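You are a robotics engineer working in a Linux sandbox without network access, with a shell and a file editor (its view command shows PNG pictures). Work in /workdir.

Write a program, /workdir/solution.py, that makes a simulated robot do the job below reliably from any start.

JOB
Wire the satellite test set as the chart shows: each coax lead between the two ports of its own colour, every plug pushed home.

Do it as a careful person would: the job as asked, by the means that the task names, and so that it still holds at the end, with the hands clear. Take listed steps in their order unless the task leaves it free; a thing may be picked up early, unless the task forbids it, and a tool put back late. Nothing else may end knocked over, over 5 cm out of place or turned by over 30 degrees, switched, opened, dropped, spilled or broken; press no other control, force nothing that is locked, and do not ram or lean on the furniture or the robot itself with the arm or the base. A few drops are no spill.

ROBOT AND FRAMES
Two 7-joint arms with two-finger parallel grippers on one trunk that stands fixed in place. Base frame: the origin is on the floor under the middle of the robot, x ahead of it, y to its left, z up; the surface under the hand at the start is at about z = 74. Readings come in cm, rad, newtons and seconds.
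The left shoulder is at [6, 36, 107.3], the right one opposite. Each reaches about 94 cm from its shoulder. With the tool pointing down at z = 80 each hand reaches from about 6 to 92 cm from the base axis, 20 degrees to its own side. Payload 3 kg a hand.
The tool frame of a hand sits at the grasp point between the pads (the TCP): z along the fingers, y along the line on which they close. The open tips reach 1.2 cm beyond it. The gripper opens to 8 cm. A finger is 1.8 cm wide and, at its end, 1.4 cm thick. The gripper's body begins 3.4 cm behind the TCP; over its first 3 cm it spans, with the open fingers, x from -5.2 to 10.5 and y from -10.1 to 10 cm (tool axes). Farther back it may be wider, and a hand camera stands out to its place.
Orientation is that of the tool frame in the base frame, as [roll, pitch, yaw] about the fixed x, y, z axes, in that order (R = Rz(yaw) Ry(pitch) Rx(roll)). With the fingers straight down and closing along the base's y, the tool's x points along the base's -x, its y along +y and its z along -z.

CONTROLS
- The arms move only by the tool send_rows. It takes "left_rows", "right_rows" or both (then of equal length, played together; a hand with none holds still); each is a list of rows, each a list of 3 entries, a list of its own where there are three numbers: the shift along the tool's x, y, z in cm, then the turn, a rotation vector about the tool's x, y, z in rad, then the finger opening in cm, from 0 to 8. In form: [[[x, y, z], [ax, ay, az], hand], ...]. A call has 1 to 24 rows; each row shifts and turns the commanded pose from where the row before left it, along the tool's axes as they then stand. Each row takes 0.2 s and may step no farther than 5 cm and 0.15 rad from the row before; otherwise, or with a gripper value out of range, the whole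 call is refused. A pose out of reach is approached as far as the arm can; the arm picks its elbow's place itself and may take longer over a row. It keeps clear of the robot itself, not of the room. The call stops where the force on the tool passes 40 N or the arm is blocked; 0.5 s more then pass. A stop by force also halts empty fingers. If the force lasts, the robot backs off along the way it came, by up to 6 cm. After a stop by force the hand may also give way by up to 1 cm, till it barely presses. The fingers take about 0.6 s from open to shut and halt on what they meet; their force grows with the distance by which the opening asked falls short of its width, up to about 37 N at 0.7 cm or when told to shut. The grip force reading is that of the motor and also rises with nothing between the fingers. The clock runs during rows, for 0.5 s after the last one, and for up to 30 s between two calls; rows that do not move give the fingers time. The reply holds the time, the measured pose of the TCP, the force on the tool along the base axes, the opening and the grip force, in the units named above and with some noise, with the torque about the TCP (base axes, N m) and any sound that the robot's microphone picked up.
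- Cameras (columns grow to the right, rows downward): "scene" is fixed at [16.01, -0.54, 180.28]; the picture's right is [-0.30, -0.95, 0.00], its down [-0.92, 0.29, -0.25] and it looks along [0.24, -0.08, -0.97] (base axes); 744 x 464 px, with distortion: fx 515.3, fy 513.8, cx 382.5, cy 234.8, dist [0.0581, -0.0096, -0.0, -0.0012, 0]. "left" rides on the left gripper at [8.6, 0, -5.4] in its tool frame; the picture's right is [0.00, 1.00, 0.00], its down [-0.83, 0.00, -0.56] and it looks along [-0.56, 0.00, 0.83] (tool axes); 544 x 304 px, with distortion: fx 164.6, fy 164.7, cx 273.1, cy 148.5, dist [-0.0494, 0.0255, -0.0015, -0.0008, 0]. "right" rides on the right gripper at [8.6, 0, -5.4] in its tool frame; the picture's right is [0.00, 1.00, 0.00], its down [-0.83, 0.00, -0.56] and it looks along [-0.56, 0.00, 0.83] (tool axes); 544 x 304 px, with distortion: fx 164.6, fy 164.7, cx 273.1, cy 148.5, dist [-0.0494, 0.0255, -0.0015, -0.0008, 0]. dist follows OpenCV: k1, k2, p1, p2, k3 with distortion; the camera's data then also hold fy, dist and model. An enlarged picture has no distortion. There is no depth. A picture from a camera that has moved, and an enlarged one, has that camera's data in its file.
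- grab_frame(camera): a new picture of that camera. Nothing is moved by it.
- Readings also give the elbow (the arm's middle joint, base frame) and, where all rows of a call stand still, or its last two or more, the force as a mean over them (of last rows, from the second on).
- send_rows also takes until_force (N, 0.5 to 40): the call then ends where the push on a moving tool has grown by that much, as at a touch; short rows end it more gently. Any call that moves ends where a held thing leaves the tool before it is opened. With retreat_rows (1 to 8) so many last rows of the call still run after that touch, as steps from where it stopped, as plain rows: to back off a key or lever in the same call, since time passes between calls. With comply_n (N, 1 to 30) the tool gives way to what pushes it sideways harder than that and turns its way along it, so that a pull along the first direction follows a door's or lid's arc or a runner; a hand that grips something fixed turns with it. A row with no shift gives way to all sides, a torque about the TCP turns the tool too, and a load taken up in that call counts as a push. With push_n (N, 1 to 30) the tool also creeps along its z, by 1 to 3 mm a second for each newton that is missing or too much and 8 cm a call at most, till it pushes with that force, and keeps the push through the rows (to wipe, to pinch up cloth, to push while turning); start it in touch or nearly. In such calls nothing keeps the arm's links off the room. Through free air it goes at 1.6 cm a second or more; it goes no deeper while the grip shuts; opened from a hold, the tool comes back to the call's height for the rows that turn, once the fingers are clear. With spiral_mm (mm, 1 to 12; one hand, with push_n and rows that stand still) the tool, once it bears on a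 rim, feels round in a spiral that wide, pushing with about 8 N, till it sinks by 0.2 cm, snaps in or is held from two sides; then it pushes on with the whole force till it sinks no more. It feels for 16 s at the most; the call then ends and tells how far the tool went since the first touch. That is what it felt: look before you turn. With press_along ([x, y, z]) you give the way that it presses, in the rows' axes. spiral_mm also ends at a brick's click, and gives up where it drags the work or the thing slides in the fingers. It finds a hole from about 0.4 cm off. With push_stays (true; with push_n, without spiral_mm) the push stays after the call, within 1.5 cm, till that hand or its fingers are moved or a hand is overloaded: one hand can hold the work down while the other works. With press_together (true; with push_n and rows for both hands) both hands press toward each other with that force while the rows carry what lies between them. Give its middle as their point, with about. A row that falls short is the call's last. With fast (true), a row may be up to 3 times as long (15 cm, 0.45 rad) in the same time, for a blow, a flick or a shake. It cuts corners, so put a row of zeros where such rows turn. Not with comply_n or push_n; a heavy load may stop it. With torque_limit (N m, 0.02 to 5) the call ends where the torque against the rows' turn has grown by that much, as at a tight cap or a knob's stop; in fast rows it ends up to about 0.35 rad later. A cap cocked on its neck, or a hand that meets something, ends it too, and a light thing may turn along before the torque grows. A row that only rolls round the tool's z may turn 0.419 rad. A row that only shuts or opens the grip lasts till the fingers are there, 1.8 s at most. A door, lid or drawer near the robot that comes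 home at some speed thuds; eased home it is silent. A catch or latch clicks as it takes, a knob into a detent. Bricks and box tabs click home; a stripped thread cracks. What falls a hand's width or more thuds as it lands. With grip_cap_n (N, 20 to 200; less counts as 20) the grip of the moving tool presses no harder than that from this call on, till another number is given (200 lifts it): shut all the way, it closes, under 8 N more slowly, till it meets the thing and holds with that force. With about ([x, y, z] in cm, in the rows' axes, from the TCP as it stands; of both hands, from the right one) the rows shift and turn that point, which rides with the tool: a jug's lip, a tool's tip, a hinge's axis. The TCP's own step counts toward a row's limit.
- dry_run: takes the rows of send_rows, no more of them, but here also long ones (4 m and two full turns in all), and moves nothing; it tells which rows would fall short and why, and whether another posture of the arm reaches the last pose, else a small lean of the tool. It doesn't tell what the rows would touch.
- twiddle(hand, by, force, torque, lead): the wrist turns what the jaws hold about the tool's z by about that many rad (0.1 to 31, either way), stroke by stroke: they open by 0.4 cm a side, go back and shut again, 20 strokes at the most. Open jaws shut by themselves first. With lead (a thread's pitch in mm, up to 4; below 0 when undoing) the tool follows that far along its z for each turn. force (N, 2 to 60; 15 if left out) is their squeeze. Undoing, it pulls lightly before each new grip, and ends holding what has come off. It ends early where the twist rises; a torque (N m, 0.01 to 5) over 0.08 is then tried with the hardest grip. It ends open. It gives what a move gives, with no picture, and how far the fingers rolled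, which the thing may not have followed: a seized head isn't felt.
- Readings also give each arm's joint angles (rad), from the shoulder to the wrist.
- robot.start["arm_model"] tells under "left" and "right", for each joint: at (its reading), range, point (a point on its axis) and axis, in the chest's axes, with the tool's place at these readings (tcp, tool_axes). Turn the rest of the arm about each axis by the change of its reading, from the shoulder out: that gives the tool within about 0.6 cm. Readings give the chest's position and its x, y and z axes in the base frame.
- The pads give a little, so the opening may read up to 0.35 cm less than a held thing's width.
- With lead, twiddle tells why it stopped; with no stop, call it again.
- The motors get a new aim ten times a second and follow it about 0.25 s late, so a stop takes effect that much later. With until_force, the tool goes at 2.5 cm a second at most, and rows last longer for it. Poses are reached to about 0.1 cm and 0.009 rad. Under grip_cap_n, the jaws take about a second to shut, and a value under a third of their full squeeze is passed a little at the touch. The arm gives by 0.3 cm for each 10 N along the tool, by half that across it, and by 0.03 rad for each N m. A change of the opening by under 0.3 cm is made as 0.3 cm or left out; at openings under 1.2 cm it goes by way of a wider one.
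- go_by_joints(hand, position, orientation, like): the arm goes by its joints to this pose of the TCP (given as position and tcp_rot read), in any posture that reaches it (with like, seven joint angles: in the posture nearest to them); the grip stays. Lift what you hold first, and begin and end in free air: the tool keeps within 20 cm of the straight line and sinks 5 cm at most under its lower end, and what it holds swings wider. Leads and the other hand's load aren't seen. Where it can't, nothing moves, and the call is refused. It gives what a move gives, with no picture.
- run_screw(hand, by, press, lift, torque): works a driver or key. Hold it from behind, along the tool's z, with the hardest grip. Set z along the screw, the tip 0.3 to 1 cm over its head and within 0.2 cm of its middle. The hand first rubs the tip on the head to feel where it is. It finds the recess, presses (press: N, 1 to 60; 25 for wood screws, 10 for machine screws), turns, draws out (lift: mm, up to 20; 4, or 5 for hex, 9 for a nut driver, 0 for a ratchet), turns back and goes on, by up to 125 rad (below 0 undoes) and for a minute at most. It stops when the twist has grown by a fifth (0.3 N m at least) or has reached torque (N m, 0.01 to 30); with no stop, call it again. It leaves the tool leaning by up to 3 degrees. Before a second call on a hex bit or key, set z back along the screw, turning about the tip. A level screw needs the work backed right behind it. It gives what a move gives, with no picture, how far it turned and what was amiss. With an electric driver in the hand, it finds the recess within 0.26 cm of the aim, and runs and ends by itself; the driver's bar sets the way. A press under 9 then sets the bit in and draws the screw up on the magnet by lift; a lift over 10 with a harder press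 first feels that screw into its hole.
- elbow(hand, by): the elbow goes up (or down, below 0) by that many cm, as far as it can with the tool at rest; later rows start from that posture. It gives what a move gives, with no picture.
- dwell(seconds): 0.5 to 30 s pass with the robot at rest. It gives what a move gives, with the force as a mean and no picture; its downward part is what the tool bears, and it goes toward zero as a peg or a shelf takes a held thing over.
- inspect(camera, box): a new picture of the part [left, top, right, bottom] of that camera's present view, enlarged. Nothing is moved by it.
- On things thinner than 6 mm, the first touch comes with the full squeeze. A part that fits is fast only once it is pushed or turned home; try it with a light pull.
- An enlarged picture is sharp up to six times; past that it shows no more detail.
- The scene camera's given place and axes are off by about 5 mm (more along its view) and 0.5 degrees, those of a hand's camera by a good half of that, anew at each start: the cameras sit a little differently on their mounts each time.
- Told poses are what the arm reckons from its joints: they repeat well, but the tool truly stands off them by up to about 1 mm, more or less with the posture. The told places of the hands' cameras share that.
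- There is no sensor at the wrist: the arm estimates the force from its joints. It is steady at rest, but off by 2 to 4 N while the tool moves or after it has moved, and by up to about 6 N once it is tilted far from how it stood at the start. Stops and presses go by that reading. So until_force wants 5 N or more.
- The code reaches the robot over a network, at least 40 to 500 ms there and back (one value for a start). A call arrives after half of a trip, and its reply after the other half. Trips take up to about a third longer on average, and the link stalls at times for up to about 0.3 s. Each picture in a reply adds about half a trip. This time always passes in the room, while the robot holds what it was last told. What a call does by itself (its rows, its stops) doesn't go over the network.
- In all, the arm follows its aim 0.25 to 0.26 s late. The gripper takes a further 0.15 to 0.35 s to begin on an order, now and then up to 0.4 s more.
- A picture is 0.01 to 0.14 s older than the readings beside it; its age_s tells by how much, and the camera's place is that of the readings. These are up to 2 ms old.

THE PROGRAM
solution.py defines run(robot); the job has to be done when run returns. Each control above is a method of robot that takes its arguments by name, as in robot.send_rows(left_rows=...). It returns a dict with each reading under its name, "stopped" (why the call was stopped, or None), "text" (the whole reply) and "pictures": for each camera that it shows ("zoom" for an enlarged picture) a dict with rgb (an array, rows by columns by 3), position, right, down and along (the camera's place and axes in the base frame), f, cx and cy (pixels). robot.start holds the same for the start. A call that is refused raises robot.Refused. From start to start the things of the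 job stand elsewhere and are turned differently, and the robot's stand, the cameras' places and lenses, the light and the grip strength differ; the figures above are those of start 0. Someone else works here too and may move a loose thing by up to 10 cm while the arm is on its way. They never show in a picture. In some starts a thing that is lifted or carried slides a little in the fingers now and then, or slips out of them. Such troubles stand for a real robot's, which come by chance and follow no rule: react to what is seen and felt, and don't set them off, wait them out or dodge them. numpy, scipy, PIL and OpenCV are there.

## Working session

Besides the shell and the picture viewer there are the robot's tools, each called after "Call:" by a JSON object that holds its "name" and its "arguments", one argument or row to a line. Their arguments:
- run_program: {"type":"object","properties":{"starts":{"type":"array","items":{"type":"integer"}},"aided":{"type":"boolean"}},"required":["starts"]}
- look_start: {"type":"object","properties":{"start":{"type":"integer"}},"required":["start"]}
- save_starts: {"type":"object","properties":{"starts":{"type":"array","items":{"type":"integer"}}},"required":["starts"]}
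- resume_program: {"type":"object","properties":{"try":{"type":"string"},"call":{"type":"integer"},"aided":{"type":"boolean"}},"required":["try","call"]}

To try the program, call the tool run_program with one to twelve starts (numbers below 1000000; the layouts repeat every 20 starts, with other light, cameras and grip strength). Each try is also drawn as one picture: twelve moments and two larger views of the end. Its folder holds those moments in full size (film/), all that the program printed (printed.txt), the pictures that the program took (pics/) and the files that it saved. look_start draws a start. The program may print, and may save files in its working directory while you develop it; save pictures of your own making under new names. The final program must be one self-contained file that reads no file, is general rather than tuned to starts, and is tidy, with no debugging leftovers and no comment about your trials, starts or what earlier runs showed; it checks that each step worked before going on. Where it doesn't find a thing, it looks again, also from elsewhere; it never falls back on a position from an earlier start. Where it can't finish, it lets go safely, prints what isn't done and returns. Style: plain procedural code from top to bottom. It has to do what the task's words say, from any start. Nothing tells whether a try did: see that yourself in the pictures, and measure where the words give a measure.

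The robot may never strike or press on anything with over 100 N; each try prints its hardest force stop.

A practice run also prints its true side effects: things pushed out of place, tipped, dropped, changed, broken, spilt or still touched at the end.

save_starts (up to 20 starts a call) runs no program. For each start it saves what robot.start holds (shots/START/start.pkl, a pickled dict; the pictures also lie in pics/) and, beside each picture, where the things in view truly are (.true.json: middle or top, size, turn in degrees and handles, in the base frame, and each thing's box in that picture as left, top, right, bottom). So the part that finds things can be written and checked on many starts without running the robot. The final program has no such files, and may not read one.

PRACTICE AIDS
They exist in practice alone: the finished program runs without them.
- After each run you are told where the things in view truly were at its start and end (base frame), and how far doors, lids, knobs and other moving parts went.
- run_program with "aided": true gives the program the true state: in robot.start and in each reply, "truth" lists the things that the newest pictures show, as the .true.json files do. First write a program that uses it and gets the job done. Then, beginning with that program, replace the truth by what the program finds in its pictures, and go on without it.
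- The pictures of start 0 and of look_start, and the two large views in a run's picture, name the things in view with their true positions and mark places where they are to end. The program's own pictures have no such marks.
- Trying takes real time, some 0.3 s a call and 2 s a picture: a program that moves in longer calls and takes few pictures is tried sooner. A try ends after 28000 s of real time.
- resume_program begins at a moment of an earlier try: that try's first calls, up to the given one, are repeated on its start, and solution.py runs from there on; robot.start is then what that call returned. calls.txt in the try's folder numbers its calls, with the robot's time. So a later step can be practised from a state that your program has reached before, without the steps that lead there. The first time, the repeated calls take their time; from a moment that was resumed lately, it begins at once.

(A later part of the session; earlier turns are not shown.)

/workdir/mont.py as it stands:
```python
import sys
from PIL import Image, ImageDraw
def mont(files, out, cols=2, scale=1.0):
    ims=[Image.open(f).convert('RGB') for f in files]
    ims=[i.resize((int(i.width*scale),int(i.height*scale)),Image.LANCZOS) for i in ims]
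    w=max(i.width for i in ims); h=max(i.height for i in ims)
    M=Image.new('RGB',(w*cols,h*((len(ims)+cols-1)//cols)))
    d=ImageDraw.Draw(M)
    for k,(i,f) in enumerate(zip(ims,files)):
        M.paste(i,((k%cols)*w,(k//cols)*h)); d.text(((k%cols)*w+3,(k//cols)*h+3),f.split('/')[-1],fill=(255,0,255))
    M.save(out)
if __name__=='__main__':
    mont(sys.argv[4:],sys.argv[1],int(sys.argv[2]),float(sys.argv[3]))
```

Call:
{"name": "run_program", "arguments": {
  "starts": [21,23,24,25],
  "aided": true
}}

```text
start 21: the program ran to its end; ended at 456 s after 230 calls; force stops 1, the hardest at 40 N; side effects: sat white lead a is still touched; sat white lead b is still touched; picture: runs/019_start21/film.png
truly, at the start (base frame, cm): black coax lead middle [60.8, 48.7, 74.3]; black coax plug middle [60.9, 37.6, 74.7], turned 13.0 degrees; black coax plug middle [65.6, 38.6, 74.7], turned 13.0 degrees; green coax lead middle [37.8, 49.1, 74.3]; green coax plug middle [38.0, 38.0, 74.7], turned 13.0 degrees; green coax plug middle [42.6, 39.1, 74.7], turned 13.0 degrees; red coax lead middle [50.9, 50.6, 74.3]; red coax plug middle [48.4, 39.7, 74.7], turned -1.0 degrees; red coax plug middle [53.2, 39.7, 74.7], turned -1.0 degrees; yellow coax lead middle [64.9, -25.8, 74.3]; yellow coax plug middle [57.6, -17.4, 74.7], turned 28.0 degrees; yellow coax plug middle [61.9, -15.1, 74.7], turned 28.0 degrees; white coax lead middle [40.5, -24.7, 74.3]; white coax plug middle [42.6, -13.8, 74.7], turned -23.0 degrees; white coax plug middle [47.0, -15.7, 74.7], turned -23.0 degrees; wiring chart middle [84.3, 0.1, 87.3], turned -87.0 degrees
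truly, at the end (base frame, cm): black coax lead middle [64.9, 12.8, 82.0]; black coax plug middle [60.4, 21.3, 81.5], turned 128.0 degrees; black coax plug middle [59.7, 4.3, 79.1], turned -32.0 degrees; green coax lead middle [55.7, 8.2, 86.7]; green coax plug middle [59.8, -2.8, 79.1], turned -2.0 degrees; green coax plug middle [56.8, 21.3, 81.5], turned 128.0 degrees; red coax lead middle [61.5, 16.8, 83.0]; red coax plug middle [53.2, 21.3, 81.5], turned 128.0 degrees; red coax plug middle [59.7, 8.0, 79.1], turned -56.0 degrees; yellow coax lead middle [51.8, 9.7, 84.0]; yellow coax plug middle [49.6, 21.3, 81.5], turned -115.0 degrees; yellow coax plug middle [59.7, 0.7, 79.1], turned 82.0 degrees; white coax lead middle [52.3, -21.0, 119.7]; white coax plug middle [53.9, -24.1, 100.7], turned -145.0 degrees; white coax plug middle [49.4, -22.3, 130.2], turned 69.0 degrees; wiring chart middle [84.3, 0.1, 87.3], turned -87.0 degrees
[83 155s] push right MISSED lean 260.0 shoulder-aim [-0.    0.03  1.1 ] ahead/aside of found [ 0.1  -0.01] F [0.1, 1.2, 
[200 384s] SETBACK white the fingers missed the hanging plug
[215 419s] SETBACK white the fingers missed the hanging plug
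[230 456s] SETBACK white the fingers missed the hanging plug
[230 456s] END the fingers missed the hanging plug
[230 456s] home 8 pops 0 real 977 Fri Dec 25 13:10:02 2026

start 23: the program ran to its end; ended at 738 s after 350 calls; force stops 0; side effects: sat white lead b is still touched; picture: runs/019_start23/film.png
truly, at the start (base frame, cm): black coax lead middle [69.3, 38.4, 74.3]; black coax plug middle [64.1, 28.5, 74.7], turned -15.0 degrees; black coax plug middle [68.8, 27.3, 74.7], turned -15.0 degrees; green coax lead middle [38.6, 35.2, 74.3]; green coax plug middle [38.9, 24.0, 74.7], turned 14.0 degrees; green coax plug middle [43.5, 25.2, 74.7], turned 14.0 degrees; red coax lead middle [51.9, 40.2, 74.3]; red coax plug middle [53.6, 29.1, 74.7], turned 21.0 degrees; red coax plug middle [58.0, 30.9, 74.7], turned 21.0 degrees; yellow coax lead middle [71.0, -35.6, 74.3]; yellow coax plug middle [67.9, -24.9, 74.7], turned 4.0 degrees; yellow coax plug middle [72.7, -24.6, 74.7], turned 4.0 degrees; white coax lead middle [53.3, -37.9, 74.3]; white coax plug middle [52.9, -26.8, 74.7], turned -10.0 degrees; white coax plug middle [57.6, -27.6, 74.7], turned -10.0 degrees; wiring chart middle [89.4, -11.9, 87.3], turned -96.0 degrees
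truly, at the end (base frame, cm): black coax lead middle [70.3, 2.7, 81.8]; black coax plug middle [65.4, 11.3, 81.5], turned 128.0 degrees; black coax plug middle [64.7, -5.7, 79.1], turned -72.0 degrees; green coax lead middle [60.4, -1.8, 86.3]; green coax plug middle [64.7, -12.9, 79.1], turned -12.0 degrees; green coax plug middle [61.8, 11.3, 81.5], turned 125.0 degrees; red coax lead middle [66.4, 6.7, 82.3]; red coax plug middle [58.2, 11.3, 81.5], turned 127.0 degrees; red coax plug middle [64.7, -2.1, 79.1], turned -62.0 degrees; yellow coax lead middle [63.7, 2.8, 83.7]; yellow coax plug middle [64.7, -9.3, 79.1], turned 77.0 degrees; yellow coax plug middle [54.6, 11.3, 81.5], turned -94.0 degrees; white coax lead middle [54.3, -29.2, 119.5]; white coax plug middle [55.9, -29.3, 100.7], turned -108.0 degrees; white coax plug middle [54.4, -32.2, 130.2], turned 67.0 degrees
[73 135s] push right MISSED lean 220.0 shoulder-aim [-0.07  0.02  1.15] ahead/aside of found [ 0.22 -0.04] F [-2.4, -2.0
[210 390s] push left STUCK lean 120.0 shoulder-aim [ 0.18 -0.3  -0.11] ahead/aside of found [-0.12  0.  ] F [3.0, 1.3, 26
[216 396s] push left MISSED lean 120.0 shoulder-aim [-0.04 -0.06  0.92] ahead/aside of found [0.2  0.07] F [2.8, 2.4, 3.6
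[218 400s] push left MISSED lean 120.0 shoulder-aim [0.06 0.09 0.87] ahead/aside of found [0.28 0.06] F [2.2, 2.4, 1.6]
[220 403s] push left STUCK lean 120.0 shoulder-aim [-0.05 -0.05  0.76] ahead/aside of found [ 0.21 -0.08] F [2.9, 0.4, 0.
[226 410s] push left STUCK lean 125.0 shoulder-aim [-0.07 -0.01  0.71] ahead/aside of found [0.27 0.07] F [3.3, 2.6, 3.2]
[227 411s] SETBACK white the plug in the left hand could not be pushed home
[259 483s] SETBACK white the hanging plug did not come to rest
[287 559s] SETBACK white the left hand was held up (None)
[320 647s] SETBACK white the hanging plug did not come to rest
[350 738s] SETBACK white the hanging plug did not come to rest
[350 738s] END the hanging plug did not come to rest
[350 738s] home 8 pops 1 real 1732 Fri Dec 25 13:22:37 2026

start 24: the program ran to its end; ended at 487 s after 234 calls; force stops 0; side effects: sat white lead a is still touched; sat red lead is still touched; picture: runs/019_start24/film.png
truly, at the start (base frame, cm): black coax lead middle [68.1, 27.5, 74.3]; black coax plug middle [68.1, 16.3, 74.7], turned 12.0 degrees; black coax plug middle [72.8, 17.4, 74.7], turned 12.0 degrees; green coax lead middle [42.2, 27.4, 74.3]; green coax plug middle [43.6, 16.3, 74.7], turned 20.0 degrees; green coax plug middle [48.2, 17.9, 74.7], turned 20.0 degrees; red coax lead middle [59.5, 30.9, 74.3]; red coax plug middle [54.7, 20.8, 74.7], turned -13.0 degrees; red coax plug middle [59.4, 19.7, 74.7], turned -13.0 degrees; yellow coax lead middle [64.3, -48.8, 74.3]; yellow coax plug middle [61.3, -38.0, 74.7], turned 3.0 degrees; yellow coax plug middle [66.1, -37.8, 74.7], turned 3.0 degrees; white coax lead middle [56.8, -48.1, 74.3]; white coax plug middle [50.4, -39.1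, 74.7], turned 23.0 degrees; white coax plug middle [54.8, -37.2, 74.7], turned 23.0 degrees; wiring chart middle [85.6, -21.8, 87.3], turned -101.0 degrees
truly, at the end (base frame, cm): black coax lead middle [70.4, -7.3, 81.9]; black coax plug middle [65.4, 1.3, 81.5], turned 129.0 degrees; black coax plug middle [64.7, -15.6, 79.1], turned -69.0 degrees; green coax lead middle [60.5, -11.9, 86.6]; green coax plug middle [64.7, -22.9, 79.1], turned -11.0 degrees; green coax plug middle [61.8, 1.3, 81.5], turned 121.0 degrees; red coax lead middle [57.1, -8.6, 85.1]; red coax plug middle [64.8, -12.1, 79.1], turned -19.0 degrees; red coax plug middle [58.2, 1.3, 81.5], turned 128.0 degrees; yellow coax lead middle [63.6, -7.2, 83.9]; yellow coax plug middle [64.7, -19.3, 79.1], turned 83.0 degrees; yellow coax plug middle [54.6, 1.3, 81.5], turned -98.0 degrees; white coax lead middle [53.7, -20.7, 88.3]; white coax plug middle [49.0, -11.9, 86.9], turned -128.0 degrees; white coax plug middle [60.7, -22.9, 79.1], turned 78.0 degrees; wiring chart middle [85.6, -21.8, 87.3], turned -101.0 degrees
[74 150s]     WIDTH right 1.35 -> 1.3 in send_rows None
[74 153s] push right STUCK lean 220.0 shoulder-aim [0.07 0.06 0.48] ahead/aside of found [0.05 0.02] F [3.2, 1.2, 0.8]
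[89 178s] push left MISSED lean 105.0 shoulder-aim [0.02 0.   1.42] ahead/aside of found [ 0.17 -0.01] F [-0.6, -1.6, 1.
[91 182s] push left MISSED lean 105.0 shoulder-aim [0.05 0.08 1.43] ahead/aside of found [ 0.42 -0.06] F [-0.5, -1.5, -0
[93 185s] push left MISSED lean 105.0 shoulder-aim [-0.06 -0.13  1.4 ] ahead/aside of found [-0.11  0.1 ] F [-0.2, -1.3,
[230 483s] push left STUCK lean 120.0 shoulder-aim [ 0.19 -0.23 -0.48] ahead/aside of found [-0.11 -0.04] F [1.9, -3.5, 1
[234 486s] SETBACK white the left hand has no clear way to [ 46.9 -11.1  85.1]
[234 486s] SETBACK white the left hand has no clear way to [ 46.9 -11.1  85.1]
[234 486s] SETBACK white the left hand has no clear way to [ 46.9 -11.1  85.1]
[234 486s] END the left hand has no clear way to [ 46.9 -11.1  85.1]
[234 486s] home 9 pops 0 real 1089 Fri Dec 25 13:11:54 2026

start 25: the program ran to its end; ended at 682 s after 311 calls; force stops 0; side effects: sat white lead b is still touched; sat white lead is still touched; picture: runs/019_start25/film.png
truly, at the start (base frame, cm): black coax lead middle [70.5, 39.4, 74.3]; black coax plug middle [66.2, 29.1, 74.7], turned -10.0 degrees; black coax plug middle [70.9, 28.2, 74.7], turned -10.0 degrees; green coax lead middle [44.5, 43.2, 74.3]; green coax plug middle [43.4, 32.1, 74.7], turned 7.0 degrees; green coax plug middle [48.2, 32.7, 74.7], turned 7.0 degrees; red coax lead middle [62.0, 40.2, 74.3]; red coax plug middle [55.8, 31.0, 74.7], turned -22.0 degrees; red coax plug middle [60.2, 29.2, 74.7], turned -22.0 degrees; yellow coax lead middle [63.8, -33.5, 74.3]; yellow coax plug middle [67.4, -23.0, 74.7], turned -31.0 degrees; yellow coax plug middle [71.5, -25.5, 74.7], turned -31.0 degrees; white coax lead middle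 [49.6, -31.3, 74.3]; white coax plug middle [49.1, -20.2, 74.7], turned -10.0 degrees; white coax plug middle [53.9, -21.0, 74.7], turned -10.0 degrees; wiring chart middle [87.4, 10.0, 87.3], turned -95.0 degrees
truly, at the end (base frame, cm): black coax lead middle [70.6, 7.3, 83.7]; black coax plug middle [65.4, 16.3, 81.5], turned 128.0 degrees; black coax plug middle [64.7, -0.7, 79.1], turned -72.0 degrees; green coax lead middle [60.6, 3.2, 86.6]; green coax plug middle [64.7, -7.9, 79.1], turned -7.0 degrees; green coax plug middle [61.8, 16.3, 81.5], turned 128.0 degrees; red coax lead middle [56.7, 6.9, 83.0]; red coax plug middle [64.7, 2.9, 79.1], turned -38.0 degrees; red coax plug middle [58.2, 16.3, 81.5], turned 132.0 degrees; yellow coax lead middle [57.2, 4.8, 85.1]; yellow coax plug middle [54.6, 16.3, 81.5], turned -129.0 degrees; yellow coax plug middle [64.7, -4.3, 79.1], turned 82.0 degrees; white coax lead middle [55.9, -31.4, 120.4]; white coax plug middle [56.2, -38.8, 103.0], turned -133.0 degrees; white coax plug middle [54.4, -27.3, 130.4], turned 67.0 degrees
[54 97s] SETBACK black the plug is no longer where it was seen
[100 180s] push left MISSED lean 105.0 shoulder-aim [-0.04  0.09  1.43] ahead/aside of found [0.27 0.03] F [0.3, -1.2, 5.
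[102 183s] push left MISSED lean 105.0 shoulder-aim [ 0.06 -0.02  1.41] ahead/aside of found [ 0.31 -0.04] F [0.2, -2.0, 
[104 186s] push left MISSED lean 105.0 shoulder-aim [-0.03 -0.06  1.41] ahead/aside of found [-0.06  0.05] F [-0.7, -0.8,
[110 192s] push left MISSED lean 105.0 shoulder-aim [ 0.   -0.02  1.37] ahead/aside of found [0.15 0.01] F [-0.8, -1.2, 5
[112 195s] push left MISSED lean 105.0 shoulder-aim [ 0.02 -0.01  1.4 ] ahead/aside of found [0.15 0.15] F [0.7, -1.0, 4.
[114 198s] push left MISSED lean 105.0 shoulder-aim [ 0.04 -0.03  1.37] ahead/aside of found [ 0.13 -0.17] F [-0.6, -3.6,
[120 204s] push left MISSED lean 105.0 shoulder-aim [ 0.02 -0.    1.35] ahead/aside of found [ 0.16 -0.01] F [-0.3, -1.6,
[245 491s] SETBACK white the hanging plug did not come to rest
[278 578s] SETBACK white the hanging plug did not come to rest
[311 682s] SETBACK white the hanging plug did not come to rest
[311 682s] END the hanging plug did not come to rest
[311 682s] home 8 pops 0 real 1609 Fri Dec 25 13:20:35 2026
```

```bash
cd /workdir && grep -A22 "found white" runs/019_start21/log.txt | cut -c1-190 | head -14; echo; grep -A60 "found white" runs/019_start23/log.txt | cut -c1-170 | head -44; python mont.py v/a.png 4 0.58 $(ls runs/019_start21/o_*hang.png | tail -6 | head -4) $(ls runs/019_start23/o_2[0-2]*.png | tail -8) $(ls runs/019_start25/o_2[2-4]*hang.png | head -8)
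```

```text
[184 339s] found white [([43.1, -12.6, 74.7], 67, 0.7), ([47.5, -14.5, 74.7], 67, 0.66)]
[184 339s] plan pick right [ 47.5  -14.5   74.69] -50.0 12 3.2
[190 354s] picked white [('right', 1.3)]
[196 375s] hang white [ 53.1  -19.    99.36] off [1.48 1.03 0.36] tilt 2.7 az 138 q 0.65 err [-0.16  1.16 -0.3 ] true tilt 2 yaw -141.0
[198 379s] hang white [ 53.23 -19.09  99.36] off [ 0.13 -0.09 -0.01] tilt 3.8 az 124 q 0.67 err [-0.03  1.04 -0.31] true tilt 2 yaw -141.0
[200 384s] SETBACK white the fingers missed the hanging plug
[209 403s] hang white [ 52.54 -19.35  98.86] off [ 0.92  0.68 -0.14] tilt 3.7 az 126 q 0.64 err [-0.22  1.39 -0.31] true tilt 3 yaw -140.0
[211 408s] hang white [ 52.7  -19.8   98.88] off [ 0.17 -0.45  0.02] tilt 2.6 az 140 q 0.68 err [-0.06  0.97 -0.29] true tilt 3 yaw -140.0
[213 413s] hang white [ 52.71 -19.82  98.89] off [ 0.01 -0.02  0.01] tilt 2.3 az 142 q 0.67 err [-0.05  0.95 -0.27] true tilt 3 yaw -140.0
[215 419s] SETBACK white the fingers missed the hanging plug
[224 438s] hang white [ 52.45 -19.83  98.84] off [ 0.83  0.2  -0.16] tilt 3.7 az 133 q 0.65 err [-0.2   1.32 -0.33] true tilt 4 yaw -140.0
[226 445s] hang white [ 52.61 -20.43  98.94] off [ 0.16 -0.6   0.1 ] tilt 1.9 az 171 q 0.68 err [-0.05  0.77 -0.23] true tilt 4 yaw -140.0
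[228 451s] hang white [ 52.6  -20.32  98.9 ] off [-0.01  0.1  -0.03] tilt 2.2 az 156 q 0.67 err [-0.06  0.86 -0.26] true tilt 4 yaw -140.0
[230 456s] SETBACK white the fingers missed the hanging plug

[177 319s] found white [([53.1, -25.6, 74.7], 80, 0.61), ([57.8, -26.4, 74.7], 80, 0.59)]
[177 319s] plan pick right [ 57.84 -26.41  74.69] -50.0 0 2.8
[183 333s] picked white [('right', 1.3)]
[189 355s] hang white [ 58.04 -30.01  98.94] off [ 1.41  0.01 -0.06] tilt 3.0 az 144 q 0.47 err [-0.    0.75 -0.23] true tilt 2 yaw -143.0
[191 358s] hang white [ 58.14 -30.11  98.94] off [ 0.09 -0.1   0.  ] tilt 3.0 az 134 q 0.69 err [ 0.08  0.64 -0.22] true tilt 2 yaw -143.0
[195 366s] grip left angle 44.2 side -1.8 behind 1.84 beside 1.45 y -0.05 w 1.26 roll 1 q 0.66 tilt 1.8 az -127 err [ 0.13  0.14 -0.1 ] true tilt 2 yaw -125.0
[196 366s] grip right angle 40.2 side 0.5 behind 2.09 beside 0.74 y -0.10 w 1.3 roll -2 q 0.61 tilt 4.8 az 73 err [-0.1  -0.02 -0.02] true tilt 5 yaw 86.0
[198 370s] port [ 60.7  -12.71  77.82] off [0.2  0.28 0.12] q 0.62
[199 370s] grip right angle 41.0 side 0.1 behind 2.09 beside 0.82 y -0.13 w 1.3 roll 0 q 0.59 tilt 0.8 az -108 err [-0.09 -0.05  0.02] true tilt 0 yaw 81.0
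[201 375s] push right HOME lean 240.0 shoulder-aim [-0.    0.02  0.  ] ahead/aside of found [0.24 0.01] F [-2.8, 1.0, 0.5]
[207 385s] port [48.87 -1.21 78.37] off [0.12 0.34 0.27] q 0.38
[208 385s] grip left angle 44.2 side -1.8 behind 1.85 beside 1.40 y -0.10 w 1.26 roll 2 q 0.71 tilt 0.2 az 155 err [ 0.1   0.16 -0.09] true tilt 1 yaw -125.0
[210 390s] push left STUCK lean 120.0 shoulder-aim [ 0.18 -0.3  -0.11] ahead/aside of found [-0.12  0.  ] F [3.0, 1.3, 26.2]
[213 392s] port [48.86 -1.23 78.4 ] off [0.12 0.31 0.3 ] q 0.39
[214 392s] grip left angle 48.3 side -1.0 behind 0.62 beside 1.55 y -0.09 w 1.26 roll 1 q 0.50 tilt 4.1 az 111 err [ 0.18 -0.02 -0.05] true tilt 8 yaw -126.0
[216 396s] push left MISSED lean 120.0 shoulder-aim [-0.04 -0.06  0.92] ahead/aside of found [0.2  0.07] F [2.8, 2.4, 3.6]
[218 400s] push left MISSED lean 120.0 shoulder-aim [0.06 0.09 0.87] ahead/aside of found [0.28 0.06] F [2.2, 2.4, 1.6]
[220 403s] push left STUCK lean 120.0 shoulder-aim [-0.05 -0.05  0.76] ahead/aside of found [ 0.21 -0.08] F [2.9, 0.4, 0.6]
[223 406s] port [48.41 -0.68 78.58] off [-0.33  0.87  0.48] q 0.26
[224 406s] grip left angle 51.0 side -0.8 behind 0.41 beside 1.39 y -0.11 w 1.26 roll 0 q 0.51 tilt 2.6 az 118 err [ 0.08  0.08 -0.02] true tilt 3 yaw -121.0
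[226 410s] push left STUCK lean 125.0 shoulder-aim [-0.07 -0.01  0.71] ahead/aside of found [0.27 0.07] F [3.3, 2.6, 3.2]
[227 411s] SETBACK white the plug in the left hand could not be pushed home
[231 415s]     go_by_joints left NoneNone heard thud F [0.7, -0.9, 0.1]
[236 426s]     send_rows right NoneNone heard pop F [-0.2, -2.6, 0.0]
[243 448s] hang white [ 55.85 -29.8   99.61] off [-0.79  0.22  0.61] tilt 26.1 az -38 q 0.48 err [ 0.12  0.23 -0.18] true tilt 30 yaw -110.0
[245 453s] hang white [ 55.4  -28.55 101.22] off [-0.45  1.26  1.61] tilt 40.0 az 87 q 0.19 err [-0.34 -0.14  1.27] true tilt 30 yaw -111.0
[247 457s] hang white [ 56.26 -29.21  99.7 ] off [0.41 0.6  0.09] tilt 19.1 az -16 q 0.27 err [ 0.17  0.11 -0.04] true tilt 30 yaw -111.0
[249 461s] hang white [ 56.25 -29.15  99.68] off [0.4  0.65 0.07] tilt 22.4 az -27 q 0.21 err [ 0.13  0.26 -0.08] true tilt 30 yaw -111.0
[251 466s] hang white [ 56.37 -32.23 102.6 ] off [ 0.52 -2.43  2.99] tilt 32.6 az 75 q 0.22 err [ 0.49 -3.68  2.74] true tilt 30 yaw -111.0
[253 470s] hang white [ 56.26 -29.18  99.68] off [0.41 0.62 0.07] tilt 19.7 az -19 q 0.3 err [ 0.16  0.16 -0.05] true tilt 30 yaw -111.0
[255 475s] hang white [ 56.25 -29.09  99.67] off [0.4  0.71 0.06] tilt 20.3 az -19 q 0.22 err [ 0.14  0.25 -0.08] true tilt 30 yaw -111.0
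[257 479s] hang white [ 56.26 -29.23  99.7 ] off [0.41 0.58 0.1 ] tilt 19.1 az -16 q 0.26 err [ 0.18  0.09 -0.03] true tilt 30 yaw -111.0
[259 483s] hang white [ 56.26 -29.17  99.68] off [0.41 0.63 0.07] tilt 20.7 az -22 q 0.24 err [ 0.15  0.19 -0.06] true tilt 30 yaw -111.0
[259 483s] SETBACK white the hanging plug did not come to rest
[268 504s] hang white [ 56.23 -28.97  99.57] off [-0.41  1.05  0.57] tilt 22.9 az -28 q 0.33 err [ 0.11  0.45 -0.2 ] true tilt 30 yaw -111.0
[270 514s] hang white [ 56.44 -33.88 102.87] off [-0.2  -3.86  3.87] tilt 33.2 az 72 q 0.4 err [ 0.53 -5.32  3.  ] true tilt 30 yaw -111.0
[273 525s] hang white [ 49.56 -38.67 101.71] off [-7.07 -8.65  2.71] tilt 32.3 az 33 q 0.39 err [-6.69 -9.83  1.86] true tilt 30 yaw -111.0
[276 536s] hang white [ 53.7  -44.2  101.02] off [ -2.94 -14.17   2.02] tilt 33.0 az 4 q 0.53 err [ -2.67 -15.05   1.15] true tilt 30 yaw -111.0
[278 540s] hang white [ 54.45 -43.2  101.95] off [0.75 1.   0.93] tilt 36.2 az 2 q 0.26 err [ 0.22 -1.52  0.15] true tilt 33 yaw -81.0
[280 544s] hang white [ 54.65 -43.23 101.89] off [0.95 0.96 0.87] tilt 37.7 az -24 q 0.27 err [-0.03 -2.92  0.27] true tilt 30 yaw -62.0
[282 548s] hang white [ 54.65 -43.71 101.81] off [0.94 0.48 0.79] tilt 36.4 az -16 q 0.26 err [-0.06 -3.51  0.2 ] true tilt 30 yaw -62.0
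[284 552s] hang white [ 54.64 -42.91 101.94] off [0.94 1.28 0.92] tilt 38.3 az -29 q 0.28 err [-0.03 -2.54  0.31] true tilt 30 yaw -62.0
[286 557s] hang white [ 52.4  -50.74 103.21] off [-1.3  -6.54  2.19] tilt 36.0 az 29 q 0.45 err [ -2.23 -11.09   1.6 ] true tilt 30 yaw -62.0
[287 559s] SETBACK white the left hand was held up (None)
```

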